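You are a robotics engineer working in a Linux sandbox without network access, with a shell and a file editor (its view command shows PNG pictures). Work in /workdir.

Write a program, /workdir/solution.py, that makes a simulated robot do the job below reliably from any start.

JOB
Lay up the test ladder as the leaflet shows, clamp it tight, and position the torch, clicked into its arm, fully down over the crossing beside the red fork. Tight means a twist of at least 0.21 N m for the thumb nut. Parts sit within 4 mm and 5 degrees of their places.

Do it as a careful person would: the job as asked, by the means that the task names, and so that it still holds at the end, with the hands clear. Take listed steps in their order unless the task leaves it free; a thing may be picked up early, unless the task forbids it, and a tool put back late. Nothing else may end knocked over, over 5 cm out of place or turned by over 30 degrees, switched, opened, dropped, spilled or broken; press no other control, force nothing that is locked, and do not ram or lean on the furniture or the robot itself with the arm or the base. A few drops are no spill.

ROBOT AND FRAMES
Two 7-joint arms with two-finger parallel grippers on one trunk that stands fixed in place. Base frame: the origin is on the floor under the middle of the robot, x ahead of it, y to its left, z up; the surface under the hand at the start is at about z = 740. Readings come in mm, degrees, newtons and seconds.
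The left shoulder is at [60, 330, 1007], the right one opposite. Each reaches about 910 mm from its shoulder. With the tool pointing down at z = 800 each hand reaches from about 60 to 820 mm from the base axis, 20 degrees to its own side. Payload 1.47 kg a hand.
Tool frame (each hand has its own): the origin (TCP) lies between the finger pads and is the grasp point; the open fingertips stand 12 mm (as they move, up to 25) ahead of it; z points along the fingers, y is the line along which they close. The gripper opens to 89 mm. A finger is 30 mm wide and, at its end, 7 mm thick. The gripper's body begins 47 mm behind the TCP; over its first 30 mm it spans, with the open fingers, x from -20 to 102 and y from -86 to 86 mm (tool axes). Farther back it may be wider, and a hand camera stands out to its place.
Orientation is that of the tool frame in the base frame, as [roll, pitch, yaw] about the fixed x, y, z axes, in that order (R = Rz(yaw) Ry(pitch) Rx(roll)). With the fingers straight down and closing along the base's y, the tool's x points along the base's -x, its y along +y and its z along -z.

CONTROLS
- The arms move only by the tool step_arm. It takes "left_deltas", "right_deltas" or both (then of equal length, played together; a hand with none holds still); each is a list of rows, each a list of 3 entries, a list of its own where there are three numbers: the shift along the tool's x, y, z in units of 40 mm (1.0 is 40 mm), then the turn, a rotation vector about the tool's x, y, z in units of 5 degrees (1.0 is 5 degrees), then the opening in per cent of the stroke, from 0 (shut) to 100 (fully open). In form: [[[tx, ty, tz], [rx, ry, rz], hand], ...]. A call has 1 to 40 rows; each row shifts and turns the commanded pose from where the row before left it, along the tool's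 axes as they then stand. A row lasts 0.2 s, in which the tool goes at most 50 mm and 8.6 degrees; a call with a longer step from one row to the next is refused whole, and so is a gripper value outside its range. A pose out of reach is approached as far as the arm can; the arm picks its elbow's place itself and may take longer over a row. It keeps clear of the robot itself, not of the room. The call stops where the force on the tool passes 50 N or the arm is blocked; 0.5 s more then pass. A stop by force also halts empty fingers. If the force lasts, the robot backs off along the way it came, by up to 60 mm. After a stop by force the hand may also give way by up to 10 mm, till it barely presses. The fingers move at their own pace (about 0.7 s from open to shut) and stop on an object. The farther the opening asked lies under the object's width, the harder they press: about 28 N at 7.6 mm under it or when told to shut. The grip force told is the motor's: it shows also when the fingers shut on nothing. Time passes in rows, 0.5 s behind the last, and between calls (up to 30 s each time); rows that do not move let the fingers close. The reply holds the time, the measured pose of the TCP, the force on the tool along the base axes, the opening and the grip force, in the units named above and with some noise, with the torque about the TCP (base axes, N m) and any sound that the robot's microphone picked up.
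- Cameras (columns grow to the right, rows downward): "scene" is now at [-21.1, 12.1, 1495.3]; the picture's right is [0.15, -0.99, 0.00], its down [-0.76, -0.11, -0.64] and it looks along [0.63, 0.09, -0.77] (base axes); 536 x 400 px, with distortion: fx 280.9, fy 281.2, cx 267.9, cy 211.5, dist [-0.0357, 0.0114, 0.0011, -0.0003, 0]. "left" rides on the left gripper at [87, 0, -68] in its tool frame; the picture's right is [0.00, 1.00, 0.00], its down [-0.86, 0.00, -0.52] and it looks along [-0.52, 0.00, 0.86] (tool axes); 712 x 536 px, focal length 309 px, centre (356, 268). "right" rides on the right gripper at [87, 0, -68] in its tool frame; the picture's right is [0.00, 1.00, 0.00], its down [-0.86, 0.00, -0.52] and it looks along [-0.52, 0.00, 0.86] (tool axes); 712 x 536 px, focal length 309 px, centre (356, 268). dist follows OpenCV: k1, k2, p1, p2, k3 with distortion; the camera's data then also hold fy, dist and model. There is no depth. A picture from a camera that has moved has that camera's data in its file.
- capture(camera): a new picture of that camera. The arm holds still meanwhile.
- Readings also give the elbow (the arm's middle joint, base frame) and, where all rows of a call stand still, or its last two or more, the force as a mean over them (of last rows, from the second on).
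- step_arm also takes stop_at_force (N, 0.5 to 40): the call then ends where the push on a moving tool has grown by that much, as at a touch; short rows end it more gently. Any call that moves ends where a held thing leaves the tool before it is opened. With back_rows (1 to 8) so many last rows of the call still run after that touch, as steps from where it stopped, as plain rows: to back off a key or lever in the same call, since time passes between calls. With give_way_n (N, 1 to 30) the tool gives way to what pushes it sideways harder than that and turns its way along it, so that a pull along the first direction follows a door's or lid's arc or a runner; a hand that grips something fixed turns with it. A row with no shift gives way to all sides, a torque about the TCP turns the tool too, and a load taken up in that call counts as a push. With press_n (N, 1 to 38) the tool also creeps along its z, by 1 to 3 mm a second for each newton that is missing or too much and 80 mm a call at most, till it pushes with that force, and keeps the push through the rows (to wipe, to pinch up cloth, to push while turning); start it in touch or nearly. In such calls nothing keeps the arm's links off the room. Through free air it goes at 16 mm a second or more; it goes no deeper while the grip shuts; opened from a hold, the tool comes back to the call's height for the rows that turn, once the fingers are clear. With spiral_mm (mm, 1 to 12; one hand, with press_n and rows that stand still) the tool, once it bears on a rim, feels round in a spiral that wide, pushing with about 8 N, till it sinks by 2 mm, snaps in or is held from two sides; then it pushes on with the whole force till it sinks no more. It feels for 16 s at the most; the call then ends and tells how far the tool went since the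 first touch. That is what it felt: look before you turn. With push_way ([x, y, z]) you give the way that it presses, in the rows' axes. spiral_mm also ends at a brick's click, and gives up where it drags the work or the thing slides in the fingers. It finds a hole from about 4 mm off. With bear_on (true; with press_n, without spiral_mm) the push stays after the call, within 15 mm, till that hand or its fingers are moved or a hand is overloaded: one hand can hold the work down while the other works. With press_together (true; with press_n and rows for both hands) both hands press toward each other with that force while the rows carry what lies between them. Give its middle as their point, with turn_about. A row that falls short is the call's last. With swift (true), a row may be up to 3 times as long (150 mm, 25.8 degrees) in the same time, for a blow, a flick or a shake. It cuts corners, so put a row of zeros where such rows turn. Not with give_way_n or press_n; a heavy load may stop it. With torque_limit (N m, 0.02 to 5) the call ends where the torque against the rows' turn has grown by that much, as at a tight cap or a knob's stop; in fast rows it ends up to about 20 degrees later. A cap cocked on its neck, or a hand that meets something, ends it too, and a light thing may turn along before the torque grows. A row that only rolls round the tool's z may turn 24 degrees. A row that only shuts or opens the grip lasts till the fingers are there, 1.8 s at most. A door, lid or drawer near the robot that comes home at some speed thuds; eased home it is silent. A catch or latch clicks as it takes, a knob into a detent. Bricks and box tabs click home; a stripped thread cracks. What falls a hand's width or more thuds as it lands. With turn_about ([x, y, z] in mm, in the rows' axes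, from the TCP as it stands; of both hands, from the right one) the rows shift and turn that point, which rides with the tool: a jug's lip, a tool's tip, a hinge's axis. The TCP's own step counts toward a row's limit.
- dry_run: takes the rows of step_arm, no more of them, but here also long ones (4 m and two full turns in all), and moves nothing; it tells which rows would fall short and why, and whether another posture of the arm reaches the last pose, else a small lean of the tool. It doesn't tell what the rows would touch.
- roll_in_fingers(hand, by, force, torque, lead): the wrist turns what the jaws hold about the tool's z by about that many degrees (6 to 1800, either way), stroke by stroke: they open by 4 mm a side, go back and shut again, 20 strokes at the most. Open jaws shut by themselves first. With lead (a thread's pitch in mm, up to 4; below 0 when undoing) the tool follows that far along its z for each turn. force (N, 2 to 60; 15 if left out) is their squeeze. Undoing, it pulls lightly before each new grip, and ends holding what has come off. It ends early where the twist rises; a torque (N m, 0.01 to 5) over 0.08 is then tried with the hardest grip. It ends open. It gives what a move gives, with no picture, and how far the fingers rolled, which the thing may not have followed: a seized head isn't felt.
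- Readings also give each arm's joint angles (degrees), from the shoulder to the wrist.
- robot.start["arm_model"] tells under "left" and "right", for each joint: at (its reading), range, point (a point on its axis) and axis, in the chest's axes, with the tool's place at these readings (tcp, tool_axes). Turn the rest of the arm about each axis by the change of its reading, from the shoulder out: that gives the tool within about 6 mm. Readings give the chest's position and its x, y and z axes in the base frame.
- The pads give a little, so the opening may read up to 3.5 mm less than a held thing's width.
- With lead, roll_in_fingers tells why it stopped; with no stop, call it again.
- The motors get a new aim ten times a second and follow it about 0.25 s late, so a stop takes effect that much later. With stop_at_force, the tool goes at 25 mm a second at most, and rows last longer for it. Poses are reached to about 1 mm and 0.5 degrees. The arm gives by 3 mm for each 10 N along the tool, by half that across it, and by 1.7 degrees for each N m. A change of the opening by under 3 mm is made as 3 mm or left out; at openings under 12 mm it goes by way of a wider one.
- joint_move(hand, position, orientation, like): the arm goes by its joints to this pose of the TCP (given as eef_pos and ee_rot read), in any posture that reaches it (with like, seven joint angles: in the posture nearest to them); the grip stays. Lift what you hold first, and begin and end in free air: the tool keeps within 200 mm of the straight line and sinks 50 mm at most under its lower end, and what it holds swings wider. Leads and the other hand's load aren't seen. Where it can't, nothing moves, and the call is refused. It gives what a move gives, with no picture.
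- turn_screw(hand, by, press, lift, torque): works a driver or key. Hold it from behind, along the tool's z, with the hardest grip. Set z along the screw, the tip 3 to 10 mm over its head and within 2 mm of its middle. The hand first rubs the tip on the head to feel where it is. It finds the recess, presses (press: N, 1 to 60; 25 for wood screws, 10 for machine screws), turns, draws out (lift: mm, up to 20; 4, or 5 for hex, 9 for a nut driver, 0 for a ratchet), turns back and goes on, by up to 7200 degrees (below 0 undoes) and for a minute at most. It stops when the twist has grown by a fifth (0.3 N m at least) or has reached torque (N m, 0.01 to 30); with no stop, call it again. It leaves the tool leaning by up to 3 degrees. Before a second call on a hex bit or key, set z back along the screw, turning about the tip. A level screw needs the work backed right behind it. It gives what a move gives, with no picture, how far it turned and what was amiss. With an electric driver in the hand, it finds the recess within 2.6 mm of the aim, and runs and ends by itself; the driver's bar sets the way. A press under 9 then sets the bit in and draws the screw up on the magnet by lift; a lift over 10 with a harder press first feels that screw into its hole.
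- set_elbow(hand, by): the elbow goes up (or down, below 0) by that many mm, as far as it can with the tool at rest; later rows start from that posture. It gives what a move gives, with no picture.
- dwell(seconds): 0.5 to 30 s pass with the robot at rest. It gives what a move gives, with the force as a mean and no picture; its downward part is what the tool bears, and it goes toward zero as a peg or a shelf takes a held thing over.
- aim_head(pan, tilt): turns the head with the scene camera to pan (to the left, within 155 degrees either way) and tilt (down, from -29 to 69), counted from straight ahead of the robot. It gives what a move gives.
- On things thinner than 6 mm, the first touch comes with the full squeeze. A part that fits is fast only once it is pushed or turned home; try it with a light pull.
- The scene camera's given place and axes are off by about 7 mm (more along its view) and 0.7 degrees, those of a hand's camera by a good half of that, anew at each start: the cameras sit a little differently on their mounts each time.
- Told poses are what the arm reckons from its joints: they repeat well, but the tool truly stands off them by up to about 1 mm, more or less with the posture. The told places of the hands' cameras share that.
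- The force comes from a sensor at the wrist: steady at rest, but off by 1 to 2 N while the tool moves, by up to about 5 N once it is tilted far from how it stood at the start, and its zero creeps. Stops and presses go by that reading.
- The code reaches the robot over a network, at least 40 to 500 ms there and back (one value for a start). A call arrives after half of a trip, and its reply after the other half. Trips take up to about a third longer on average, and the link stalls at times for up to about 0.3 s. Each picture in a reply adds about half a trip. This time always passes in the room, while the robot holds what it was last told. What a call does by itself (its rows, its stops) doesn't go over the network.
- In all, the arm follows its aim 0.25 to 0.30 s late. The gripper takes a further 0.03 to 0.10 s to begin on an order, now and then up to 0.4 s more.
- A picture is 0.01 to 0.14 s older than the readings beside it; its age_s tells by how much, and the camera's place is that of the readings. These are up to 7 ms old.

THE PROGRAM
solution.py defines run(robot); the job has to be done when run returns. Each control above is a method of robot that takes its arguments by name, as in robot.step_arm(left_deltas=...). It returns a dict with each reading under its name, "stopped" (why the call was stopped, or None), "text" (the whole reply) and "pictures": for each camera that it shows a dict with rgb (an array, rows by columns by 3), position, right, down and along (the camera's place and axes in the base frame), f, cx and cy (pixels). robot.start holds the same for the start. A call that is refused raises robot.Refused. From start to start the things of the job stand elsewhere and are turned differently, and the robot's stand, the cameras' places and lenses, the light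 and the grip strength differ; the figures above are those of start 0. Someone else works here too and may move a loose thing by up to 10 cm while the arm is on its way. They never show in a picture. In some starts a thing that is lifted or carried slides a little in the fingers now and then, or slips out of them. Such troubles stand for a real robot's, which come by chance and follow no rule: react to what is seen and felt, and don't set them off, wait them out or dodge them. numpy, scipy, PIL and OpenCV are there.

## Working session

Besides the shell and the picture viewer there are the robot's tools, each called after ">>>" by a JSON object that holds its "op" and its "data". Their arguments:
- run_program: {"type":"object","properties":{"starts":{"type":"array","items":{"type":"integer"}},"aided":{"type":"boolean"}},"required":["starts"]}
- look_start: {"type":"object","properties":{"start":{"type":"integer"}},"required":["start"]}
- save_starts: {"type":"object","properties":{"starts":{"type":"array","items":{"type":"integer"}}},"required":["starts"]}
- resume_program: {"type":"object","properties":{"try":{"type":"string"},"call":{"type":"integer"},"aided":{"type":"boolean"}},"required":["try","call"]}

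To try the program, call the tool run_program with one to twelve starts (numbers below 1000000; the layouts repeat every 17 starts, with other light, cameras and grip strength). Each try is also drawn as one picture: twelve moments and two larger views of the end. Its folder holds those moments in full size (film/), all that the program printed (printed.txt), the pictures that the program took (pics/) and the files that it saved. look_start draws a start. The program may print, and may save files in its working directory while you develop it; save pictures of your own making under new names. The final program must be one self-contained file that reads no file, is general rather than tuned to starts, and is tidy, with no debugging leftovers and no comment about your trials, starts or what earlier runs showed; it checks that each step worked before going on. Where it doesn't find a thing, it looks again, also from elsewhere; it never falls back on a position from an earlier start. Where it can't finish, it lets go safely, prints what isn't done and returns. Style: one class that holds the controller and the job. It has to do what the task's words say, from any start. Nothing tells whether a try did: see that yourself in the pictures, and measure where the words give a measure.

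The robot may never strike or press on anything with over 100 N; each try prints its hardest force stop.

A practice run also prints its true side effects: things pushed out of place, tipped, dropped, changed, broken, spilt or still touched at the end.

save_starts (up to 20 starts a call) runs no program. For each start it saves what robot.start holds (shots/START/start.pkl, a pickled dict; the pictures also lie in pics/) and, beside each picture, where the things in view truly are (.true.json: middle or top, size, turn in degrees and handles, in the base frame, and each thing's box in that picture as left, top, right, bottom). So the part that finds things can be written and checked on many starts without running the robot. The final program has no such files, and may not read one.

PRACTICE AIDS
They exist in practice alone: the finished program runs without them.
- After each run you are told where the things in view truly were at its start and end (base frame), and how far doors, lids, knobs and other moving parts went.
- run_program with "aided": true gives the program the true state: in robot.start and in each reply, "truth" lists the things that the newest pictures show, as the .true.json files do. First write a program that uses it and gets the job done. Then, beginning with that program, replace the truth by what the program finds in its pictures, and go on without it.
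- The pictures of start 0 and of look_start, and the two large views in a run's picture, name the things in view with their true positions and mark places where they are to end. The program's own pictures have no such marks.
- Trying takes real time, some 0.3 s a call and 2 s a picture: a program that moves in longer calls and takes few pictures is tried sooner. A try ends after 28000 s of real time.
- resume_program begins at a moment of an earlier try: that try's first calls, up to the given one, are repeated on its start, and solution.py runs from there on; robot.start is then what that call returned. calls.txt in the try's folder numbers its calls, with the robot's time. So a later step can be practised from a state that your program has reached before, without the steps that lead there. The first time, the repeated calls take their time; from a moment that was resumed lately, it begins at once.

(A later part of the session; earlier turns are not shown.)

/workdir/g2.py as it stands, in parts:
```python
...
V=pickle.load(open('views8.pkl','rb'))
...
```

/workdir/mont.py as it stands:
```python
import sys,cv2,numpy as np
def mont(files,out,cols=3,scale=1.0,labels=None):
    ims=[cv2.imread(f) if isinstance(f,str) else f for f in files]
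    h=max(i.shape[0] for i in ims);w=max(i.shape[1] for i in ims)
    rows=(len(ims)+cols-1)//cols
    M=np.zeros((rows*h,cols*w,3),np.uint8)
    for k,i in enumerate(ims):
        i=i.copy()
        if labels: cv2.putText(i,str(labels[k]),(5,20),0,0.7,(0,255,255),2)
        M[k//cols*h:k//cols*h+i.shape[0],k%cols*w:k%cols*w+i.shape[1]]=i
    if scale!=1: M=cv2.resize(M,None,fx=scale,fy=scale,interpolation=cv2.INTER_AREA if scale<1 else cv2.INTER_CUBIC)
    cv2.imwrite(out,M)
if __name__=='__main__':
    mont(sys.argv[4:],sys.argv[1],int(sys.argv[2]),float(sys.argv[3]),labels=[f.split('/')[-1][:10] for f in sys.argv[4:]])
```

>>> {"op": "run_program", "data": {"starts": [13,10,2,5,4,6], "aided": true}}

```text
start 13: the program ran to its end; ended at 79 s after 47 calls; force stops 0; side effects: none; picture: runs/016_start13/film.png
truly, at the start (base frame, mm): locating pin middle [632.0, 346.0, 763.0], turned 85.0 degrees; locating pin middle [640.0, -27.0, 763.0], turned 133.0 degrees; locating pin middle [656.0, -115.0, 763.0], turned 113.0 degrees; locating pin middle [285.0, 180.0, 763.0], turned -80.0 degrees; long curved bar middle [440.0, 515.0, 759.0], turned 0.0 degrees; short curved bar middle [441.0, 616.0, 747.0], turned 165.0 degrees; ladder rung middle [269.0, -209.0, 753.0], turned -8.0 degrees; ladder rung middle [325.0, -301.0, 756.0], turned -3.0 degrees; ladder rung middle [369.0, -287.0, 756.0], turned 2.0 degrees; ladder rung middle [396.0, -278.0, 756.0], turned 0.0 degrees; ladder rung middle [420.0, -252.0, 756.0], turned 1.0 degrees; ladder rung middle [556.0, -302.0, 744.0], turned 3.0 degrees; ladder rung middle [599.0, -235.0, 744.0], turned -4.0 degrees; clamp strap middle [440.0, 396.0, 757.0], turned 0.0 degrees; thumb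 nut middle [572.0, -95.0, 748.0], turned -106.0 degrees; thumb nut middle [673.0, -70.0, 748.0], turned 15.0 degrees
truly, at the end (base frame, mm): locating pin middle [632.0, 346.0, 763.0], turned 85.0 degrees; locating pin middle [640.0, -27.0, 763.0], turned 133.0 degrees; locating pin middle [656.0, -115.0, 763.0], turned 113.0 degrees; locating pin middle [285.0, 180.0, 763.0], turned -80.0 degrees; long curved bar middle [440.0, 515.0, 759.0], turned 0.0 degrees; short curved bar middle [441.0, 616.0, 747.0], turned 165.0 degrees; ladder rung middle [269.0, -209.0, 753.0], turned -8.0 degrees; ladder rung middle [325.0, -301.0, 756.0], turned -3.0 degrees; ladder rung middle [369.0, -287.0, 756.0], turned 2.0 degrees; ladder rung middle [396.0, -278.0, 756.0], turned 0.0 degrees; ladder rung middle [420.0, -252.0, 756.0], turned 1.0 degrees; ladder rung middle [556.0, -302.0, 744.0], turned 3.0 degrees; ladder rung middle [599.0, -235.0, 744.0], turned -4.0 degrees; clamp strap middle [440.0, 396.0, 757.0], turned 0.0 degrees; thumb nut middle [572.0, -95.0, 748.0], turned -106.0 degrees; thumb nut middle [673.0, -70.0, 748.0], turned 15.0 degrees
 [-1.2, 0.0, 0.1] 15.7
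 r [  21.5 -259.6  961.1] e [-28.5   0.4   0. ] F [-0.9, -0.3, 0.1] T [0.02, 0.01, 0.0] gap 15.7 0.1 stopped in row 6 (right hand): the force on the tool changed by as much as was asked; the 
PROBE 16 15 ext 14.5 dep 15.0 [-0.9, -0.3, 0.1] 15.7
 r [  21.5 -260.   958.4] e [-28.5   0.    0.3] F [-1.4, -0.3, 0.1] T [0.01, -0.04, 0.0] gap 15.7 0.1 stopped in row 6 (right hand): the force on the tool changed by as much as was asked; the 
PROBE 16 18 ext 14.5 dep 17.7 [-1.4, -0.3, 0.1] 15.7
 r [  21.5 -259.7  953.7] e [-28.5   0.3  -0.4] F [-1.6, -0.2, 0.2] T [0.0, -0.01, 0.02] gap 15.7 0.0 stopped in row 7 (right hand): the force on the tool changed by as much as was asked; the 
PROBE 16 22 ext 14.5 dep 22.4 [-1.6, -0.2, 0.2] 15.7
 r [  21.6 -259.7  946.3] e [-28.4   0.3   0.2] F [-0.7, 0.0, 0.1] T [-0.03, 0.02, 0.01] gap 15.7 0.1 stopped in row 6 (right hand): the force on the tool changed by as much as was asked; the 
PROBE 16 30 ext 14.4 dep 29.8 [-0.7, 0.0, 0.1] 15.7
 r [  21.4 -260.5  935.9] e [-28.6  -0.5  -0.2] F [-1.4, 0.1, 0.3] T [-0.02, -0.08, 0.02] gap 15.7 0.1 stopped in row 6 (right hand): the force on the tool changed by as much as was asked; the 
PROBE 16 40 ext 14.6 dep 40.2 [-1.4, 0.1, 0.3] 15.7
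 r [  15.  -260.3  928.9] e [-35.   -0.3   0.8] F [-0.4, -0.6, 0.6] T [0.04, -0.04, 0.0] gap 15.7 0.0 stopped in row 22 (right hand): the force on the tool changed by as much as was asked; the
PROBE 16 48 ext 21.0 dep 47.2 [-0.4, -0.6, 0.6] 15.7
 r [   8.3 -259.8  922. ] e [-41.7   0.2  -0.1] F [-0.7, -0.6, 1.1] T [0.03, -0.1, 0.0] gap 15.7 0.1 stopped in row 19 (right hand): the force on the tool changed by as much as was asked; the
PROBE 16 54 ext 27.7 dep 54.1 [-0.7, -0.6, 1.1] 15.7
 r [  -1.6 -259.5  916.7] e [-51.6   0.5   0.6] F [-0.2, 0.2, 1.8] T [0.0, -0.12, 0.02] gap 15.7 0.7 stopped in row 15 (right hand): the force on the tool changed by as much as was asked; the
PROBE 16 60 ext 37.6 dep 59.4 [-0.2, 0.2, 1.8] 15.7
 r [ -14.8 -260.4  910.5] e [-64.8  -0.4   0.4] F [-0.8, -0.1, 0.7] T [0.0, -0.1, 0.0] gap 15.7 0.0 stopped in row 10 (right hand): the force on the tool changed by as much as was asked; the
PROBE 16 66 ext 50.8 dep 65.6 [-0.8, -0.1, 0.7] 15.7
 r [ -16.5 -260.2  903.5] e [-66.5  -0.2  -0.6] F [-1.2, -0.5, 0.4] T [0.04, -0.09, -0.01] gap 15.7 0.1 stopped in row 9 (right hand): the force on the tool changed by as much as was asked; the 
PROBE 16 72 ext 52.5 dep 72.6 [-1.2, -0.5, 0.4] 15.7
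T1 1798111939.6247478

start 10: the program ran to its end; ended at 73 s after 47 calls; force stops 0; side effects: none; picture: runs/016_start10/film.png
truly, at the start (base frame, mm): locating pin middle [599.0, 156.0, 763.0], turned 153.0 degrees; locating pin middle [343.0, 105.0, 763.0], turned -24.0 degrees; locating pin middle [698.0, 284.0, 763.0], turned -173.0 degrees; locating pin middle [746.0, -76.0, 763.0], turned 25.0 degrees; long curved bar middle [490.0, 515.0, 759.0], turned 0.0 degrees; short curved bar middle [490.0, 458.0, 759.0], turned 0.0 degrees; ladder rung middle [326.0, -256.0, 756.0], turned -2.0 degrees; ladder rung middle [372.0, -258.0, 756.0], turned -7.0 degrees; ladder rung middle [408.0, -284.0, 756.0], turned 0.0 degrees; ladder rung middle [444.0, -292.0, 756.0], turned -5.0 degrees; ladder rung middle [489.0, -282.0, 756.0], turned 6.0 degrees; ladder rung middle [619.0, -257.0, 744.0], turned -2.0 degrees; ladder rung middle [538.0, -287.0, 756.0], turned -11.0 degrees; clamp strap middle [490.0, 396.0, 757.0], turned 0.0 degrees; thumb nut middle [474.0, 50.0, 768.0], turned -155.0 degrees; thumb nut middle [464.0, 216.0, 768.0], turned 151.0 degrees
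truly, at the end (base frame, mm): locating pin middle [599.0, 156.0, 763.0], turned 153.0 degrees; locating pin middle [343.0, 105.0, 763.0], turned -24.0 degrees; locating pin middle [698.0, 284.0, 763.0], turned -173.0 degrees; locating pin middle [746.0, -76.0, 763.0], turned 25.0 degrees; long curved bar middle [490.0, 515.0, 759.0], turned 0.0 degrees; short curved bar middle [490.0, 458.0, 759.0], turned 0.0 degrees; ladder rung middle [326.0, -256.0, 756.0], turned -2.0 degrees; ladder rung middle [372.0, -258.0, 756.0], turned -7.0 degrees; ladder rung middle [408.0, -284.0, 756.0], turned 0.0 degrees; ladder rung middle [444.0, -292.0, 756.0], turned -5.0 degrees; ladder rung middle [489.0, -282.0, 756.0], turned 6.0 degrees; ladder rung middle [619.0, -257.0, 744.0], turned -2.0 degrees; ladder rung middle [538.0, -287.0, 756.0], turned -11.0 degrees; clamp strap middle [490.0, 396.0, 757.0], turned 0.0 degrees; thumb nut middle [474.0, 50.0, 768.0], turned -155.0 degrees; thumb nut middle [464.0, 216.0, 768.0], turned 151.0 degrees
.9 [-2.2, -0.1, 0.8] 29.2
 r [  15.3 -261.3  960.1] e [-34.7  -1.3  -0.7] F [-1.1, -0.3, 0.4] T [0.01, -0.04, 0.0] gap 29.6 0.2 stopped in row 6 (right hand): the force on the tool changed by as much as was asked; the 
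PROBE 30 15 ext 13.7 dep 15.7 [-1.1, -0.3, 0.4] 29.6
 r [  15.  -259.7  958.2] e [-35.    0.3   0.4] F [-0.7, 0.1, 0.2] T [-0.01, -0.02, 0.0] gap 29.6 0.0 stopped in row 6 (right hand): the force on the tool changed by as much as was asked; the 
PROBE 30 18 ext 14.0 dep 17.6 [-0.7, 0.1, 0.2] 29.6
 r [  15.1 -259.2  953.8] e [-34.9   0.8   0. ] F [-0.6, 0.0, 0.0] T [0.0, 0.0, 0.0] gap 29.6 0.1 stopped in row 6 (right hand): the force on the tool changed by as much as was asked; the 
PROBE 30 22 ext 13.9 dep 22.0 [-0.6, 0.0, 0.0] 29.6
 r [  15.  -260.6  945.5] e [-35.   -0.6  -0.3] F [-1.0, -0.3, 0.3] T [0.0, -0.02, 0.0] gap 29.6 0.1 stopped in row 6 (right hand): the force on the tool changed by as much as was asked; the 
PROBE 30 30 ext 14.0 dep 30.3 [-1.0, -0.3, 0.3] 29.6
 r [  15.  -259.8  935.9] e [-35.    0.2   0.1] F [-0.6, 0.1, 0.1] T [-0.01, -0.03, 0.0] gap 29.6 0.1 stopped in row 6 (right hand): the force on the tool changed by as much as was asked; the 
PROBE 30 40 ext 14.0 dep 39.9 [-0.6, 0.1, 0.1] 29.6
 r [   8.  -260.3  928.5] e [-42.   -0.3   0.7] F [-0.9, 0.0, 1.7] T [-0.02, -0.14, 0.0] gap 29.6 0.1 stopped in row 19 (right hand): the force on the tool changed by as much as was asked; the
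PROBE 30 48 ext 21.0 dep 47.3 [-0.9, 0.0, 1.7] 29.6
 r [   1.7 -259.1  922.1] e [-48.3   0.9   0.3] F [-0.4, -0.1, 0.5] T [0.0, -0.05, -0.01] gap 29.6 0.0 stopped in row 17 (right hand): the force on the tool changed by as much as was asked; the
PROBE 30 54 ext 27.3 dep 53.7 [-0.4, -0.1, 0.5] 29.6
 r [  -7.6 -260.2  915.6] e [-57.6  -0.2  -0.2] F [-0.2, -0.1, 0.7] T [0.0, -0.05, 0.0] gap 29.6 0.3 stopped in row 13 (right hand): the force on the tool changed by as much as was asked; the
PROBE 30 60 ext 36.6 dep 60.2 [-0.2, -0.1, 0.7] 29.6
 r [ -16.8 -259.9  910.4] e [-66.8   0.1   0.6] F [-0.3, 0.5, 1.9] T [-0.06, -0.14, 0.02] gap 29.6 0.3 stopped in row 9 (right hand): the force on the tool changed by as much as was asked; the 
PROBE 30 66 ext 45.8 dep 65.4 [-0.3, 0.5, 1.9] 29.6
 r [ -21.7 -260.1  902.4] e [-71.7  -0.1  -1.4] F [-0.8, 0.1, 0.1] T [-0.03, -0.07, -0.01] gap 29.6 0.0 stopped in row 7 (right hand): the force on the tool changed by as much as was asked; the 
PROBE 30 72 ext 50.7 dep 73.4 [-0.8, 0.1, 0.1] 29.6
T1 1798111910.6839952

start 2: the program ran to its end; ended at 77 s after 47 calls; force stops 0; side effects: none; picture: runs/016_start2/film.png
truly, at the start (base frame, mm): locating pin middle [653.0, 292.0, 763.0], turned 61.0 degrees; locating pin middle [655.0, 100.0, 758.0], turned -57.0 degrees; locating pin middle [714.0, 312.0, 763.0], turned 24.0 degrees; locating pin middle [739.0, 66.0, 763.0], turned -93.0 degrees; long curved bar middle [516.0, 580.0, 752.0], turned -10.0 degrees; short curved bar middle [540.0, 458.0, 759.0], turned 0.0 degrees; ladder rung middle [376.0, -275.0, 756.0], turned -3.0 degrees; ladder rung middle [416.0, -282.0, 756.0], turned 4.0 degrees; ladder rung middle [457.0, -298.0, 756.0], turned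 -2.0 degrees; ladder rung middle [497.0, -300.0, 756.0], turned -2.0 degrees; ladder rung middle [540.0, -284.0, 756.0], turned 3.0 degrees; ladder rung middle [578.0, -276.0, 756.0], turned 1.0 degrees; ladder rung middle [700.0, -170.0, 744.0], turned 12.0 degrees; clamp strap middle [540.0, 396.0, 757.0], turned 0.0 degrees; thumb nut middle [587.0, 380.0, 748.0], turned 65.0 degrees; thumb nut middle [535.0, 264.0, 768.0], turned 70.0 degrees
truly, at the end (base frame, mm): locating pin middle [653.0, 292.0, 763.0], turned 61.0 degrees; locating pin middle [655.0, 100.0, 758.0], turned -57.0 degrees; locating pin middle [714.0, 312.0, 763.0], turned 24.0 degrees; locating pin middle [739.0, 66.0, 763.0], turned -93.0 degrees; long curved bar middle [516.0, 580.0, 752.0], turned -10.0 degrees; short curved bar middle [540.0, 458.0, 759.0], turned 0.0 degrees; ladder rung middle [376.0, -275.0, 756.0], turned -3.0 degrees; ladder rung middle [416.0, -282.0, 756.0], turned 4.0 degrees; ladder rung middle [457.0, -298.0, 756.0], turned -2.0 degrees; ladder rung middle [497.0, -300.0, 756.0], turned -2.0 degrees; ladder rung middle [540.0, -284.0, 756.0], turned 3.0 degrees; ladder rung middle [578.0, -276.0, 756.0], turned 1.0 degrees; ladder rung middle [700.0, -170.0, 744.0], turned 12.0 degrees; clamp strap middle [540.0, 396.0, 757.0], turned 0.0 degrees; thumb nut middle [587.0, 380.0, 748.0], turned 65.0 degrees; thumb nut middle [535.0, 264.0, 768.0], turned 70.0 degrees
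] 44.0
 r [   7.5 -260.3  959.7] e [-42.5  -0.3   0.2] F [-0.7, -0.1, 0.3] T [-0.01, -0.04, -0.01] gap 44.0 0.1 stopped in row 6 (right hand): the force on the tool changed by as much as was asked; the 
PROBE 44 15 ext 14.5 dep 14.8 [-0.7, -0.1, 0.3] 44.0
 r [   7.3 -259.9  956.2] e [-42.7   0.1  -0.3] F [-0.8, -0.1, 0.5] T [0.01, -0.02, -0.01] gap 44.0 0.1 stopped in row 6 (right hand): the force on the tool changed by as much as was asked; the 
PROBE 44 18 ext 14.7 dep 18.3 [-0.8, -0.1, 0.5] 44.0
 r [   7.2 -259.9  953.4] e [-42.8   0.1   0.9] F [-1.0, -0.3, 0.0] T [0.02, -0.01, 0.0] gap 44.0 0.1 stopped in row 6 (right hand): the force on the tool changed by as much as was asked; the 
PROBE 44 22 ext 14.8 dep 21.1 [-1.0, -0.3, 0.0] 44.0
 r [   7.4 -260.1  944.7] e [-42.6  -0.1   0.2] F [-0.8, 0.0, 0.4] T [-0.01, -0.01, -0.01] gap 44.0 0.0 stopped in row 6 (right hand): the force on the tool changed by as much as was asked; the 
PROBE 44 30 ext 14.6 dep 29.8 [-0.8, 0.0, 0.4] 44.0
 r [   7.6 -259.8  934.1] e [-42.4   0.2  -0.4] F [-0.7, 0.2, 0.4] T [-0.02, -0.06, 0.0] gap 44.0 0.1 stopped in row 6 (right hand): the force on the tool changed by as much as was asked; the 
PROBE 44 40 ext 14.4 dep 40.4 [-0.7, 0.2, 0.4] 44.0
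 r [   1.4 -259.7  927.8] e [-48.6   0.3   1.3] F [-0.1, 0.1, -0.1] T [-0.02, -0.01, 0.0] gap 44.5 0.1 stopped in row 16 (right hand): the force on the tool changed by as much as was asked; the
PROBE 44 48 ext 20.6 dep 46.7 [-0.1, 0.1, -0.1] 44.5
 r [  -5.4 -260.7  920.5] e [-55.4  -0.7  -0. ] F [-0.9, -0.4, 0.5] T [0.02, -0.1, -0.01] gap 44.0 0.1 stopped in row 14 (right hand): the force on the tool changed by as much as was asked; the
PROBE 44 54 ext 27.4 dep 54.0 [-0.9, -0.4, 0.5] 44.0
 r [ -12.6 -259.5  914.4] e [-62.6   0.5  -0.1] F [-0.7, -0.5, 0.4] T [0.04, -0.08, -0.02] gap 44.5 0.0 stopped in row 11 (right hand): the force on the tool changed by as much as was asked; the
PROBE 44 60 ext 34.6 dep 60.1 [-0.7, -0.5, 0.4] 44.5
 r [ -20.  -260.1  908.8] e [-70.   -0.1   0.3] F [-0.2, -0.3, 0.1] T [0.04, -0.03, 0.0] gap 44.5 0.1 stopped in row 8 (right hand): the force on the tool changed by as much as was asked; the 
PROBE 44 66 ext 42.0 dep 65.7 [-0.2, -0.3, 0.1] 44.5
 r [ -26.5 -260.1  902.7] e [-76.5  -0.1   0.2] F [-2.1, -0.6, 2.1] T [0.02, -0.25, -0.05] gap 44.0 0.0 stopped in row 5 (right hand): the force on the tool changed by as much as was asked; the 
PROBE 44 72 ext 48.5 dep 71.8 [-2.1, -0.6, 2.1] 44.0
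T1 1798111908.2755966

start 5: the program ran to its end; ended at 75 s after 47 calls; force stops 0; side effects: none; picture: runs/016_start5/film.png
truly, at the start (base frame, mm): locating pin middle [400.0, 350.0, 763.0], turned -169.0 degrees; locating pin middle [595.0, 346.0, 763.0], turned -165.0 degrees; locating pin middle [614.0, 22.0, 763.0], turned -180.0 degrees; locating pin middle [542.0, 224.0, 763.0], turned -91.0 degrees; long curved bar middle [456.0, 578.0, 756.0], turned -165.0 degrees; short curved bar middle [440.0, 458.0, 759.0], turned 0.0 degrees; ladder rung middle [273.0, -277.0, 756.0], turned -9.0 degrees; ladder rung middle [326.0, -259.0, 756.0], turned 3.0 degrees; ladder rung middle [359.0, -305.0, 756.0], turned 1.0 degrees; ladder rung middle [397.0, -204.0, 753.0], turned 4.0 degrees; ladder rung middle [547.0, -275.0, 744.0], turned -7.0 degrees; ladder rung middle [455.0, -289.0, 756.0], turned -20.0 degrees; ladder rung middle [606.0, -243.0, 744.0], turned 20.0 degrees; clamp strap middle [440.0, 396.0, 757.0], turned 0.0 degrees; thumb nut middle [271.0, 76.0, 748.0], turned 68.0 degrees; thumb nut middle [386.0, 246.0, 768.0], turned -112.0 degrees
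truly, at the end (base frame, mm): locating pin middle [400.0, 350.0, 763.0], turned -169.0 degrees; locating pin middle [595.0, 346.0, 763.0], turned -165.0 degrees; locating pin middle [614.0, 22.0, 763.0], turned -180.0 degrees; locating pin middle [542.0, 224.0, 763.0], turned -91.0 degrees; long curved bar middle [456.0, 578.0, 756.0], turned -165.0 degrees; short curved bar middle [440.0, 458.0, 759.0], turned 0.0 degrees; ladder rung middle [273.0, -277.0, 756.0], turned -9.0 degrees; ladder rung middle [326.0, -259.0, 756.0], turned 3.0 degrees; ladder rung middle [359.0, -305.0, 756.0], turned 1.0 degrees; ladder rung middle [397.0, -204.0, 753.0], turned 4.0 degrees; ladder rung middle [547.0, -275.0, 744.0], turned -7.0 degrees; ladder rung middle [455.0, -289.0, 756.0], turned -20.0 degrees; ladder rung middle [606.0, -243.0, 744.0], turned 20.0 degrees; clamp strap middle [440.0, 396.0, 757.0], turned 0.0 degrees; thumb nut middle [271.0, 76.0, 748.0], turned 68.0 degrees; thumb nut middle [386.0, 246.0, 768.0], turned -112.0 degrees
0.1] 15.2
 r [  22.1 -260.3  961.2] e [-27.9  -0.3   0.1] F [-1.1, 0.1, 0.2] T [-0.02, 0.01, -0.01] gap 15.2 0.0 stopped in row 6 (right hand): the force on the tool changed by as much as was asked; the 
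PROBE 16 15 ext 13.9 dep 14.9 [-1.1, 0.1, 0.2] 15.2
 r [  22.2 -260.1  957.7] e [-27.8  -0.1  -0.4] F [-1.2, -0.2, 0.0] T [0.01, -0.01, 0.0] gap 15.2 0.0 stopped in row 6 (right hand): the force on the tool changed by as much as was asked; the 
PROBE 16 18 ext 13.8 dep 18.4 [-1.2, -0.2, 0.0] 15.2
 r [  22.3 -259.6  954.1] e [-27.7   0.4   0. ] F [-0.8, -0.4, 0.4] T [0.01, 0.02, -0.01] gap 15.2 0.1 stopped in row 6 (right hand): the force on the tool changed by as much as was asked; the 
PROBE 16 22 ext 13.7 dep 22.0 [-0.8, -0.4, 0.4] 15.2
 r [  22.2 -260.4  946.4] e [-27.8  -0.4   0.3] F [-1.2, -0.2, 0.1] T [-0.01, -0.01, 0.0] gap 15.2 0.1 stopped in row 6 (right hand): the force on the tool changed by as much as was asked; the 
PROBE 16 30 ext 13.8 dep 29.7 [-1.2, -0.2, 0.1] 15.2
 r [  21.9 -259.4  936.3] e [-28.1   0.6   0.2] F [0.0, 0.1, 0.1] T [-0.02, 0.01, -0.01] gap 15.5 0.1 stopped in row 6 (right hand): the force on the tool changed by as much as was asked; the 
PROBE 16 40 ext 14.1 dep 39.8 [0.0, 0.1, 0.1] 15.5
 r [  14.4 -260.6  928.7] e [-35.6  -0.6   0.6] F [-0.4, -0.3, 1.0] T [0.01, -0.05, -0.02] gap 15.5 0.0 stopped in row 22 (right hand): the force on the tool changed by as much as was asked; the
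PROBE 16 48 ext 21.6 dep 47.4 [-0.4, -0.3, 1.0] 15.5
 r [   8.2 -260.7  922.2] e [-41.8  -0.7   0.1] F [-0.5, -0.7, 1.0] T [0.03, -0.05, -0.02] gap 15.5 0.0 stopped in row 19 (right hand): the force on the tool changed by as much as was asked; the
PROBE 16 54 ext 27.8 dep 53.9 [-0.5, -0.7, 1.0] 15.5
 r [  -7.7 -259.2  915.3] e [-57.7   0.8  -0.8] F [-0.1, -0.1, 0.0] T [0.02, -0.01, 0.0] gap 15.5 0.1 stopped in row 13 (right hand): the force on the tool changed by as much as was asked; the
PROBE 16 60 ext 43.7 dep 60.8 [-0.1, -0.1, 0.0] 15.5
 r [ -15.1 -260.5  910.4] e [-65.1  -0.5   0.3] F [-0.3, -0.2, 0.4] T [-0.01, -0.05, -0.02] gap 15.5 0.1 stopped in row 10 (right hand): the force on the tool changed by as much as was asked; the
PROBE 16 66 ext 51.1 dep 65.7 [-0.3, -0.2, 0.4] 15.5
 r [ -15.7 -259.2  903.5] e [-65.7   0.8  -0.6] F [-1.5, -0.5, 0.5] T [0.02, -0.1, -0.04] gap 15.2 0.1 stopped in row 10 (right hand): the force on the tool changed by as much as was asked; the
PROBE 16 72 ext 51.7 dep 72.6 [-1.5, -0.5, 0.5] 15.2
T1 1798111936.2970784

start 4: the program ran to its end; ended at 82 s after 47 calls; force stops 0; side effects: none; picture: runs/016_start4/film.png
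truly, at the start (base frame, mm): locating pin middle [673.0, 574.0, 763.0], turned 43.0 degrees; locating pin middle [600.0, 164.0, 763.0], turned 84.0 degrees; locating pin middle [315.0, 132.0, 747.0], turned 91.0 degrees; locating pin middle [460.0, 349.0, 763.0], turned -115.0 degrees; long curved bar middle [490.0, 515.0, 759.0], turned 0.0 degrees; short curved bar middle [490.0, 458.0, 759.0], turned 0.0 degrees; ladder rung middle [336.0, -286.0, 756.0], turned 6.0 degrees; ladder rung middle [370.0, -274.0, 756.0], turned 2.0 degrees; ladder rung middle [411.0, -300.0, 756.0], turned -7.0 degrees; ladder rung middle [449.0, -282.0, 756.0], turned 2.0 degrees; ladder rung middle [481.0, -258.0, 756.0], turned -2.0 degrees; ladder rung middle [643.0, -272.0, 744.0], turned -26.0 degrees; ladder rung middle [529.0, -302.0, 756.0], turned 5.0 degrees; clamp strap middle [490.0, 396.0, 757.0], turned 0.0 degrees; thumb nut middle [475.0, 114.0, 768.0], turned 104.0 degrees; thumb nut middle [401.0, -36.0, 768.0], turned 136.0 degrees
truly, at the end (base frame, mm): locating pin middle [673.0, 574.0, 763.0], turned 43.0 degrees; locating pin middle [600.0, 164.0, 763.0], turned 84.0 degrees; locating pin middle [315.0, 132.0, 747.0], turned 91.0 degrees; locating pin middle [460.0, 349.0, 763.0], turned -115.0 degrees; long curved bar middle [490.0, 515.0, 759.0], turned 0.0 degrees; short curved bar middle [490.0, 458.0, 759.0], turned 0.0 degrees; ladder rung middle [336.0, -286.0, 756.0], turned 6.0 degrees; ladder rung middle [370.0, -274.0, 756.0], turned 2.0 degrees; ladder rung middle [411.0, -300.0, 756.0], turned -7.0 degrees; ladder rung middle [449.0, -282.0, 756.0], turned 2.0 degrees; ladder rung middle [481.0, -258.0, 756.0], turned -2.0 degrees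; ladder rung middle [643.0, -272.0, 744.0], turned -26.0 degrees; ladder rung middle [529.0, -302.0, 756.0], turned 5.0 degrees; clamp strap middle [490.0, 396.0, 757.0], turned 0.0 degrees; thumb nut middle [475.0, 114.0, 768.0], turned 104.0 degrees; thumb nut middle [401.0, -36.0, 768.0], turned 136.0 degrees
 [-1.0, -0.3, 0.2] 30.5
 r [  15.  -259.9  960.7] e [-35.    0.1  -0.1] F [-1.5, -0.3, 0.3] T [-0.05, 0.0, -0.01] gap 30.0 0.0 stopped in row 6 (right hand): the force on the tool changed by as much as was asked; the 
PROBE 30 15 ext 14.0 dep 15.1 [-1.5, -0.3, 0.3] 30.0
 r [  14.8 -259.6  957.7] e [-35.2   0.4  -0.1] F [-0.4, 0.4, 0.3] T [-0.08, 0.08, 0.0] gap 30.0 0.1 stopped in row 6 (right hand): the force on the tool changed by as much as was asked; the 
PROBE 30 18 ext 14.2 dep 18.1 [-0.4, 0.4, 0.3] 30.0
 r [  14.6 -259.4  953.3] e [-35.4   0.6  -0.5] F [-0.8, -0.1, 0.2] T [0.0, 0.01, 0.0] gap 30.0 0.1 stopped in row 6 (right hand): the force on the tool changed by as much as was asked; the 
PROBE 30 22 ext 14.4 dep 22.5 [-0.8, -0.1, 0.2] 30.0
 r [  14.7 -260.3  945.8] e [-35.3  -0.3   0. ] F [-0.7, 0.3, 0.1] T [-0.05, 0.04, 0.01] gap 30.0 0.1 stopped in row 6 (right hand): the force on the tool changed by as much as was asked; the 
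PROBE 30 30 ext 14.3 dep 30.0 [-0.7, 0.3, 0.1] 30.0
 r [  15.  -260.   936.1] e [-35.    0.    0.3] F [-1.4, 0.1, 0.0] T [-0.02, 0.02, 0.01] gap 30.0 0.1 stopped in row 6 (right hand): the force on the tool changed by as much as was asked; the 
PROBE 30 40 ext 14.0 dep 39.7 [-1.4, 0.1, 0.0] 30.0
 r [   7.6 -259.7  928.4] e [-42.4   0.3   0.6] F [-0.4, -0.3, 0.6] T [0.0, -0.04, -0.01] gap 30.5 0.0 stopped in row 19 (right hand): the force on the tool changed by as much as was asked; the
PROBE 30 48 ext 21.4 dep 47.4 [-0.4, -0.3, 0.6] 30.5
 r [   1.5 -261.   921.9] e [-48.5  -1.    0.1] F [-0.1, -0.1, 0.5] T [-0.02, 0.0, -0.01] gap 30.5 0.2 stopped in row 17 (right hand): the force on the tool changed by as much as was asked; the
PROBE 30 54 ext 27.5 dep 53.9 [-0.1, -0.1, 0.5] 30.5
 r [ -10.3 -259.8  914.6] e [-60.3   0.2  -1.2] F [0.0, 0.1, -0.2] T [-0.02, 0.0, 0.01] gap 30.5 0.0 stopped in row 12 (right hand): the force on the tool changed by as much as was asked; the
PROBE 30 60 ext 39.3 dep 61.2 [0.0, 0.1, -0.2] 30.5
 r [ -16.7 -259.7  910.8] e [-66.7   0.3   1. ] F [-0.1, -0.3, 0.4] T [0.0, -0.02, -0.02] gap 30.5 0.1 stopped in row 9 (right hand): the force on the tool changed by as much as was asked; the 
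PROBE 30 66 ext 45.7 dep 65.0 [-0.1, -0.3, 0.4] 30.5
 r [ -22.  -260.   903.5] e [-72.    0.   -0.3] F [0.0, -0.1, -0.2] T [0.01, 0.0, 0.0] gap 30.5 0.1 stopped in row 7 (right hand): the force on the tool changed by as much as was asked; the 
PROBE 30 72 ext 51.0 dep 72.3 [0.0, -0.1, -0.2] 30.5
T1 1798111914.8720977

start 6: the program ran to its end; ended at 70 s after 47 calls; force stops 0; side effects: none; picture: runs/016_start6/film.png
truly, at the start (base frame, mm): locating pin middle [719.0, 369.0, 763.0], turned -41.0 degrees; locating pin middle [655.0, 10.0, 758.0], turned -22.0 degrees; locating pin middle [648.0, 335.0, 763.0], turned 81.0 degrees; locating pin middle [500.0, 426.0, 747.0], turned 2.0 degrees; long curved bar middle [540.0, 565.0, 759.0], turned 0.0 degrees; short curved bar middle [540.0, 508.0, 759.0], turned 0.0 degrees; ladder rung middle [373.0, -135.0, 752.0], turned 4.0 degrees; ladder rung middle [406.0, -216.0, 756.0], turned -1.0 degrees; ladder rung middle [460.0, -219.0, 756.0], turned 4.0 degrees; ladder rung middle [498.0, -129.0, 751.0], turned 1.0 degrees; ladder rung middle [531.0, -243.0, 756.0], turned -3.0 degrees; ladder rung middle [580.0, -247.0, 756.0], turned -1.0 degrees; ladder rung middle [723.0, -210.0, 744.0], turned -5.0 degrees; clamp strap middle [540.0, 446.0, 757.0], turned 0.0 degrees; thumb nut middle [542.0, 45.0, 768.0], turned 73.0 degrees; thumb nut middle [426.0, 191.0, 768.0], turned 166.0 degrees
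truly, at the end (base frame, mm): locating pin middle [719.0, 369.0, 763.0], turned -41.0 degrees; locating pin middle [655.0, 10.0, 758.0], turned -22.0 degrees; locating pin middle [648.0, 335.0, 763.0], turned 81.0 degrees; locating pin middle [500.0, 426.0, 747.0], turned 2.0 degrees; long curved bar middle [540.0, 565.0, 759.0], turned 0.0 degrees; short curved bar middle [540.0, 508.0, 759.0], turned 0.0 degrees; ladder rung middle [373.0, -135.0, 752.0], turned 4.0 degrees; ladder rung middle [406.0, -216.0, 756.0], turned -1.0 degrees; ladder rung middle [460.0, -219.0, 756.0], turned 4.0 degrees; ladder rung middle [498.0, -129.0, 751.0], turned 1.0 degrees; ladder rung middle [531.0, -243.0, 756.0], turned -3.0 degrees; ladder rung middle [580.0, -247.0, 756.0], turned -1.0 degrees; ladder rung middle [723.0, -210.0, 744.0], turned -5.0 degrees; clamp strap middle [540.0, 446.0, 757.0], turned 0.0 degrees; thumb nut middle [542.0, 45.0, 768.0], turned 73.0 degrees; thumb nut middle [426.0, 191.0, 768.0], turned 166.0 degrees
4.0
 r [   7.5 -260.4  960. ] e [-42.5  -0.4   0.5] F [-0.9, -0.3, 0.0] T [0.01, 0.01, -0.01] gap 44.0 0.1 stopped in row 6 (right hand): the force on the tool changed by as much as was asked; the 
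PROBE 44 15 ext 14.5 dep 14.5 [-0.9, -0.3, 0.0] 44.0
 r [   7.4 -260.   956.4] e [-42.6   0.   -0.1] F [-0.7, -0.3, 0.0] T [0.0, 0.04, -0.01] gap 44.0 0.0 stopped in row 6 (right hand): the force on the tool changed by as much as was asked; the 
PROBE 44 18 ext 14.6 dep 18.1 [-0.7, -0.3, 0.0] 44.0
 r [   7.4 -259.7  952.5] e [-42.6   0.3  -0. ] F [-0.3, -0.1, -0.1] T [-0.01, 0.0, 0.0] gap 44.0 0.0 stopped in row 6 (right hand): the force on the tool changed by as much as was asked; the 
PROBE 44 22 ext 14.6 dep 22.0 [-0.3, -0.1, -0.1] 44.0
 r [   7.2 -259.4  944.8] e [-42.8   0.6   0.3] F [-0.9, -0.1, -0.3] T [-0.02, 0.0, 0.0] gap 44.0 0.1 stopped in row 6 (right hand): the force on the tool changed by as much as was asked; the 
PROBE 44 30 ext 14.8 dep 29.7 [-0.9, -0.1, -0.3] 44.0
 r [   7.3 -261.1  934.5] e [-42.7  -1.1  -0. ] F [-0.5, 0.1, 0.2] T [-0.01, 0.0, 0.0] gap 44.0 0.2 stopped in row 6 (right hand): the force on the tool changed by as much as was asked; the 
PROBE 44 40 ext 14.7 dep 40.0 [-0.5, 0.1, 0.2] 44.0
 r [-2.000e-01 -2.600e+02  9.269e+02] e [-50.2   0.    0.4] F [-0.1, 0.0, 0.4] T [-0.01, -0.01, -0.01] gap 44.0 0.1 stopped in row 16 (right hand): the force on the tool changed by as much as was asked; the
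PROBE 44 48 ext 22.2 dep 47.6 [-0.1, 0.0, 0.4] 44.0
 r [  -6.8 -260.   920.2] e [-56.8   0.   -0.3] F [-0.1, -0.2, 0.4] T [0.02, -0.01, 0.0] gap 44.0 0.0 stopped in row 13 (right hand): the force on the tool changed by as much as was asked; the
PROBE 44 54 ext 28.8 dep 54.3 [-0.1, -0.2, 0.4] 44.0
 r [ -13.2 -260.4  915. ] e [-63.2  -0.4   0.5] F [0.3, -0.2, 0.4] T [0.02, 0.04, 0.0] gap 44.4 0.8 stopped in row 11 (right hand): the force on the tool changed by as much as was asked; the
PROBE 44 60 ext 35.2 dep 59.5 [0.3, -0.2, 0.4] 44.4
 r [ -23.  -259.8  907.8] e [-73.    0.2  -0.7] F [-0.3, -0.3, 0.3] T [0.01, -0.02, -0.02] gap 44.0 0.0 stopped in row 7 (right hand): the force on the tool changed by as much as was asked; the 
PROBE 44 66 ext 45.0 dep 66.7 [-0.3, -0.3, 0.3] 44.0
 r [ -27.2 -259.7  903.2] e [-77.2   0.3   0.7] F [-0.7, -0.3, 0.4] T [0.02, -0.07, -0.01] gap 44.0 0.1 stopped in row 5 (right hand): the force on the tool changed by as much as was asked; the 
PROBE 44 72 ext 49.2 dep 71.3 [-0.7, -0.3, 0.4] 44.0
T1 1798111904.4661622
```

```bash
cd /workdir; for r in $(ls -d runs/* | tail -6); do echo $r; grep -E "PROBE|^T[01]" $r/printed.txt; tail -1 $r/calls.txt; done
```

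```text
runs/016_start10
T0 1798111841.3328886 2924 2
PROBE 30 2 ext 6.1 dep 1.5 [-1.5, 0.7, 1.3] 29.6
PROBE 30 5 ext 7.3 dep 5.7 [-0.3, 0.3, 0.1] 29.6
PROBE 30 8 ext 13.8 dep 8.0 [-0.8, 0.2, -0.1] 29.6
PROBE 30 11 ext 13.8 dep 10.8 [-1.1, 0.3, 0.2] 29.6
PROBE 30 13 ext 13.6 dep 12.9 [-2.2, -0.1, 0.8] 29.2
PROBE 30 15 ext 13.7 dep 15.7 [-1.1, -0.3, 0.4] 29.6
PROBE 30 18 ext 14.0 dep 17.6 [-0.7, 0.1, 0.2] 29.6
PROBE 30 22 ext 13.9 dep 22.0 [-0.6, 0.0, 0.0] 29.6
PROBE 30 30 ext 14.0 dep 30.3 [-1.0, -0.3, 0.3] 29.6
PROBE 30 40 ext 14.0 dep 39.9 [-0.6, 0.1, 0.1] 29.6
PROBE 30 48 ext 21.0 dep 47.3 [-0.9, 0.0, 1.7] 29.6
PROBE 30 54 ext 27.3 dep 53.7 [-0.4, -0.1, 0.5] 29.6
PROBE 30 60 ext 36.6 dep 60.2 [-0.2, -0.1, 0.7] 29.6
PROBE 30 66 ext 45.8 dep 65.4 [-0.3, 0.5, 1.9] 29.6
PROBE 30 72 ext 50.7 dep 73.4 [-0.8, 0.1, 0.1] 29.6
T1 1798111910.6839952
47 72.6 s step_arm
runs/016_start13
T0 1798111864.8237226 2940 2
PROBE 16 2 ext 7.4 dep 1.8 [-1.1, -0.5, 0.7] 15.7
PROBE 16 5 ext 7.9 dep 5.2 [-0.2, -0.1, 0.0] 15.7
PROBE 16 8 ext 7.9 dep 7.4 [-1.1, -0.7, 1.0] 15.7
PROBE 16 11 ext 14.3 dep 11.7 [-1.3, -0.8, -0.3] 15.7
PROBE 16 13 ext 14.4 dep 13.2 [-1.2, 0.0, 0.1] 15.7
PROBE 16 15 ext 14.5 dep 15.0 [-0.9, -0.3, 0.1] 15.7
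PROBE 16 18 ext 14.5 dep 17.7 [-1.4, -0.3, 0.1] 15.7
PROBE 16 22 ext 14.5 dep 22.4 [-1.6, -0.2, 0.2] 15.7
PROBE 16 30 ext 14.4 dep 29.8 [-0.7, 0.0, 0.1] 15.7
PROBE 16 40 ext 14.6 dep 40.2 [-1.4, 0.1, 0.3] 15.7
PROBE 16 48 ext 21.0 dep 47.2 [-0.4, -0.6, 0.6] 15.7
PROBE 16 54 ext 27.7 dep 54.1 [-0.7, -0.6, 1.1] 15.7
PROBE 16 60 ext 37.6 dep 59.4 [-0.2, 0.2, 1.8] 15.7
PROBE 16 66 ext 50.8 dep 65.6 [-0.8, -0.1, 0.7] 15.7
PROBE 16 72 ext 52.5 dep 72.6 [-1.2, -0.5, 0.4] 15.7
T1 1798111939.6247478
47 78.4 s step_arm
runs/016_start2
T0 1798111838.8239856 2900 2
PROBE 44 2 ext 7.9 dep 1.7 [-0.1, -0.2, 0.4] 44.5
PROBE 44 5 ext 8.0 dep 5.1 [-1.7, -0.3, 0.9] 44.0
PROBE 44 8 ext 8.6 dep 7.9 [0.0, -0.2, -0.1] 44.5
PROBE 44 11 ext 14.4 dep 10.5 [-1.2, -0.3, -0.1] 44.0
PROBE 44 13 ext 14.6 dep 13.4 [-0.7, -0.3, 0.7] 44.0
PROBE 44 15 ext 14.5 dep 14.8 [-0.7, -0.1, 0.3] 44.0
PROBE 44 18 ext 14.7 dep 18.3 [-0.8, -0.1, 0.5] 44.0
PROBE 44 22 ext 14.8 dep 21.1 [-1.0, -0.3, 0.0] 44.0
PROBE 44 30 ext 14.6 dep 29.8 [-0.8, 0.0, 0.4] 44.0
PROBE 44 40 ext 14.4 dep 40.4 [-0.7, 0.2, 0.4] 44.0
PROBE 44 48 ext 20.6 dep 46.7 [-0.1, 0.1, -0.1] 44.5
PROBE 44 54 ext 27.4 dep 54.0 [-0.9, -0.4, 0.5] 44.0
PROBE 44 60 ext 34.6 dep 60.1 [-0.7, -0.5, 0.4] 44.5
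PROBE 44 66 ext 42.0 dep 65.7 [-0.2, -0.3, 0.1] 44.5
PROBE 44 72 ext 48.5 dep 71.8 [-2.1, -0.6, 2.1] 44.0
T1 1798111908.2755966
47 77.1 s step_arm
runs/016_start4
T0 1798111840.7575564 2910 2
PROBE 30 2 ext 7.3 dep 2.1 [-1.3, -0.6, 0.5] 30.0
PROBE 30 5 ext 7.1 dep 5.3 [-1.5, -0.8, 0.3] 30.0
PROBE 30 8 ext 11.3 dep 7.6 [0.0, 0.1, 0.1] 30.5
PROBE 30 11 ext 13.9 dep 10.9 [-1.9, -0.3, 0.7] 30.0
PROBE 30 13 ext 14.2 dep 13.1 [-1.0, -0.3, 0.2] 30.5
PROBE 30 15 ext 14.0 dep 15.1 [-1.5, -0.3, 0.3] 30.0
PROBE 30 18 ext 14.2 dep 18.1 [-0.4, 0.4, 0.3] 30.0
PROBE 30 22 ext 14.4 dep 22.5 [-0.8, -0.1, 0.2] 30.0
PROBE 30 30 ext 14.3 dep 30.0 [-0.7, 0.3, 0.1] 30.0
PROBE 30 40 ext 14.0 dep 39.7 [-1.4, 0.1, 0.0] 30.0
PROBE 30 48 ext 21.4 dep 47.4 [-0.4, -0.3, 0.6] 30.5
PROBE 30 54 ext 27.5 dep 53.9 [-0.1, -0.1, 0.5] 30.5
PROBE 30 60 ext 39.3 dep 61.2 [0.0, 0.1, -0.2] 30.5
PROBE 30 66 ext 45.7 dep 65.0 [-0.1, -0.3, 0.4] 30.5
PROBE 30 72 ext 51.0 dep 72.3 [0.0, -0.1, -0.2] 30.5
T1 1798111914.8720977
47 81.4 s step_arm
runs/016_start5
T0 1798111863.8875012 2932 2
PROBE 16 2 ext 6.8 dep 2.3 [-1.6, -0.7, 0.4] 15.2
PROBE 16 5 ext 7.2 dep 5.0 [-1.6, -0.7, 0.4] 15.2
PROBE 16 8 ext 13.4 dep 8.0 [-1.4, -0.7, 0.2] 15.2
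PROBE 16 11 ext 13.8 dep 10.8 [-0.4, 0.2, -0.3] 15.5
PROBE 16 13 ext 13.6 dep 13.1 [-0.8, 0.1, -0.1] 15.2
PROBE 16 15 ext 13.9 dep 14.9 [-1.1, 0.1, 0.2] 15.2
PROBE 16 18 ext 13.8 dep 18.4 [-1.2, -0.2, 0.0] 15.2
PROBE 16 22 ext 13.7 dep 22.0 [-0.8, -0.4, 0.4] 15.2
PROBE 16 30 ext 13.8 dep 29.7 [-1.2, -0.2, 0.1] 15.2
PROBE 16 40 ext 14.1 dep 39.8 [0.0, 0.1, 0.1] 15.5
PROBE 16 48 ext 21.6 dep 47.4 [-0.4, -0.3, 1.0] 15.5
PROBE 16 54 ext 27.8 dep 53.9 [-0.5, -0.7, 1.0] 15.5
PROBE 16 60 ext 43.7 dep 60.8 [-0.1, -0.1, 0.0] 15.5
PROBE 16 66 ext 51.1 dep 65.7 [-0.3, -0.2, 0.4] 15.5
PROBE 16 72 ext 51.7 dep 72.6 [-1.5, -0.5, 0.5] 15.2
T1 1798111936.2970784
47 74.6 s step_arm
runs/016_start6
T0 1798111841.2098386 2920 2
PROBE 44 2 ext 7.6 dep 1.6 [-1.2, -0.8, 0.7] 44.0
PROBE 44 5 ext 7.7 dep 6.2 [-1.5, -0.8, 0.4] 44.0
PROBE 44 8 ext 8.4 dep 6.9 [-1.4, -0.5, 0.5] 44.0
PROBE 44 11 ext 14.6 dep 11.4 [-0.8, -0.2, 0.1] 44.0
PROBE 44 13 ext 14.8 dep 13.3 [-0.6, -0.1, 0.1] 44.0
PROBE 44 15 ext 14.5 dep 14.5 [-0.9, -0.3, 0.0] 44.0
PROBE 44 18 ext 14.6 dep 18.1 [-0.7, -0.3, 0.0] 44.0
PROBE 44 22 ext 14.6 dep 22.0 [-0.3, -0.1, -0.1] 44.0
PROBE 44 30 ext 14.8 dep 29.7 [-0.9, -0.1, -0.3] 44.0
PROBE 44 40 ext 14.7 dep 40.0 [-0.5, 0.1, 0.2] 44.0
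PROBE 44 48 ext 22.2 dep 47.6 [-0.1, 0.0, 0.4] 44.0
PROBE 44 54 ext 28.8 dep 54.3 [-0.1, -0.2, 0.4] 44.0
PROBE 44 60 ext 35.2 dep 59.5 [0.3, -0.2, 0.4] 44.4
PROBE 44 66 ext 45.0 dep 66.7 [-0.3, -0.3, 0.3] 44.0
PROBE 44 72 ext 49.2 dep 71.3 [-0.7, -0.3, 0.4] 44.0
T1 1798111904.4661622
47 69.6 s step_arm
```

```bash
cd /workdir
python3 - <<'E'
from g2 import *
print(list(V))
import numpy as np
for k,p in V.items(): print(k,np.round(p.p),np.round(p.R[2],2),end=' | ')
E
```

```text
['004', '006', '009', '011', '015', '017', '019', '022', '024', '027', '034', '039', '044', '049', '053', '058', '063', '068', 'b057', 'b063', 'b069', 'b075', 'b081', 'b087', 'b093', 'b099', 'b105']
004 [ -39.   -2. 1085.] [ 0.1   0.01 -0.99] | 006 [-173.   -4. 1041.] [ 0.51  0.01 -0.86] | 009 [ -53.  -81. 1074.] [ 0.13  0.24 -0.96] | 011 [ -49.   74. 1075.] [ 0.15 -0.24 -0.96] | 015 [ -36.  -34. 1084.] [ 0.08  0.1  -0.99] | 017 [ -39.   -6. 1057.] [ 0.1   0.08 -0.99] | 019 [-28.  -2. 977.] [ 0.1   0.   -0.99] | 022 [ -27. -104.  976.] [ 0.11  0.01 -0.99] | 024 [-116. -104.  945.] [ 0.52  0.01 -0.86] | 027 [-117.   95.  946.] [ 0.52  0.01 -0.86] | 034 [  42. -275. 1156.] [ 0.09  0.01 -1.  ] | 039 [-172. -284. 1046.] [ 0.78  0.01 -0.63] | 044 [-227. -284.  948.] [ 0.95  0.01 -0.32] | 049 [-102. -472. 1071.] [ 0.59  0.62 -0.52] | 053 [-101. -472. 1071.] [ 0.59  0.62 -0.52] | 058 [ -98. -471. 1075.] [ 0.57  0.63 -0.53] | 063 [ -44. -283. 1164.] [ 0.36  0.01 -0.93] | 068 [ -25.  -98. 1087.] [ 0.33 -0.56 -0.76] | b057 [-16. -48. 906.] [ 0.52  0.01 -0.86] | b063 [ 33. -48. 926.] [ 0.19  0.01 -0.98] | b069 [ 28. -57. 907.] [ 0.18 -0.49 -0.85] | b075 [-46. -30. 896.] [ 0.01 -0.72 -0.69] | b081 [ -67. -108.  921.] [ 0.01 -0.28 -0.96] | b087 [-13. -32. 906.] [-0.51 -0.01 -0.86] | b093 [-36. -38. 915.] [-0.33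 -0.4  -0.86] | b099 [-129.   -8.  874.] [ 0.78  0.   -0.63] | b105 [ -9.   2. 887.] [ 0.78  0.   -0.63] | 
```

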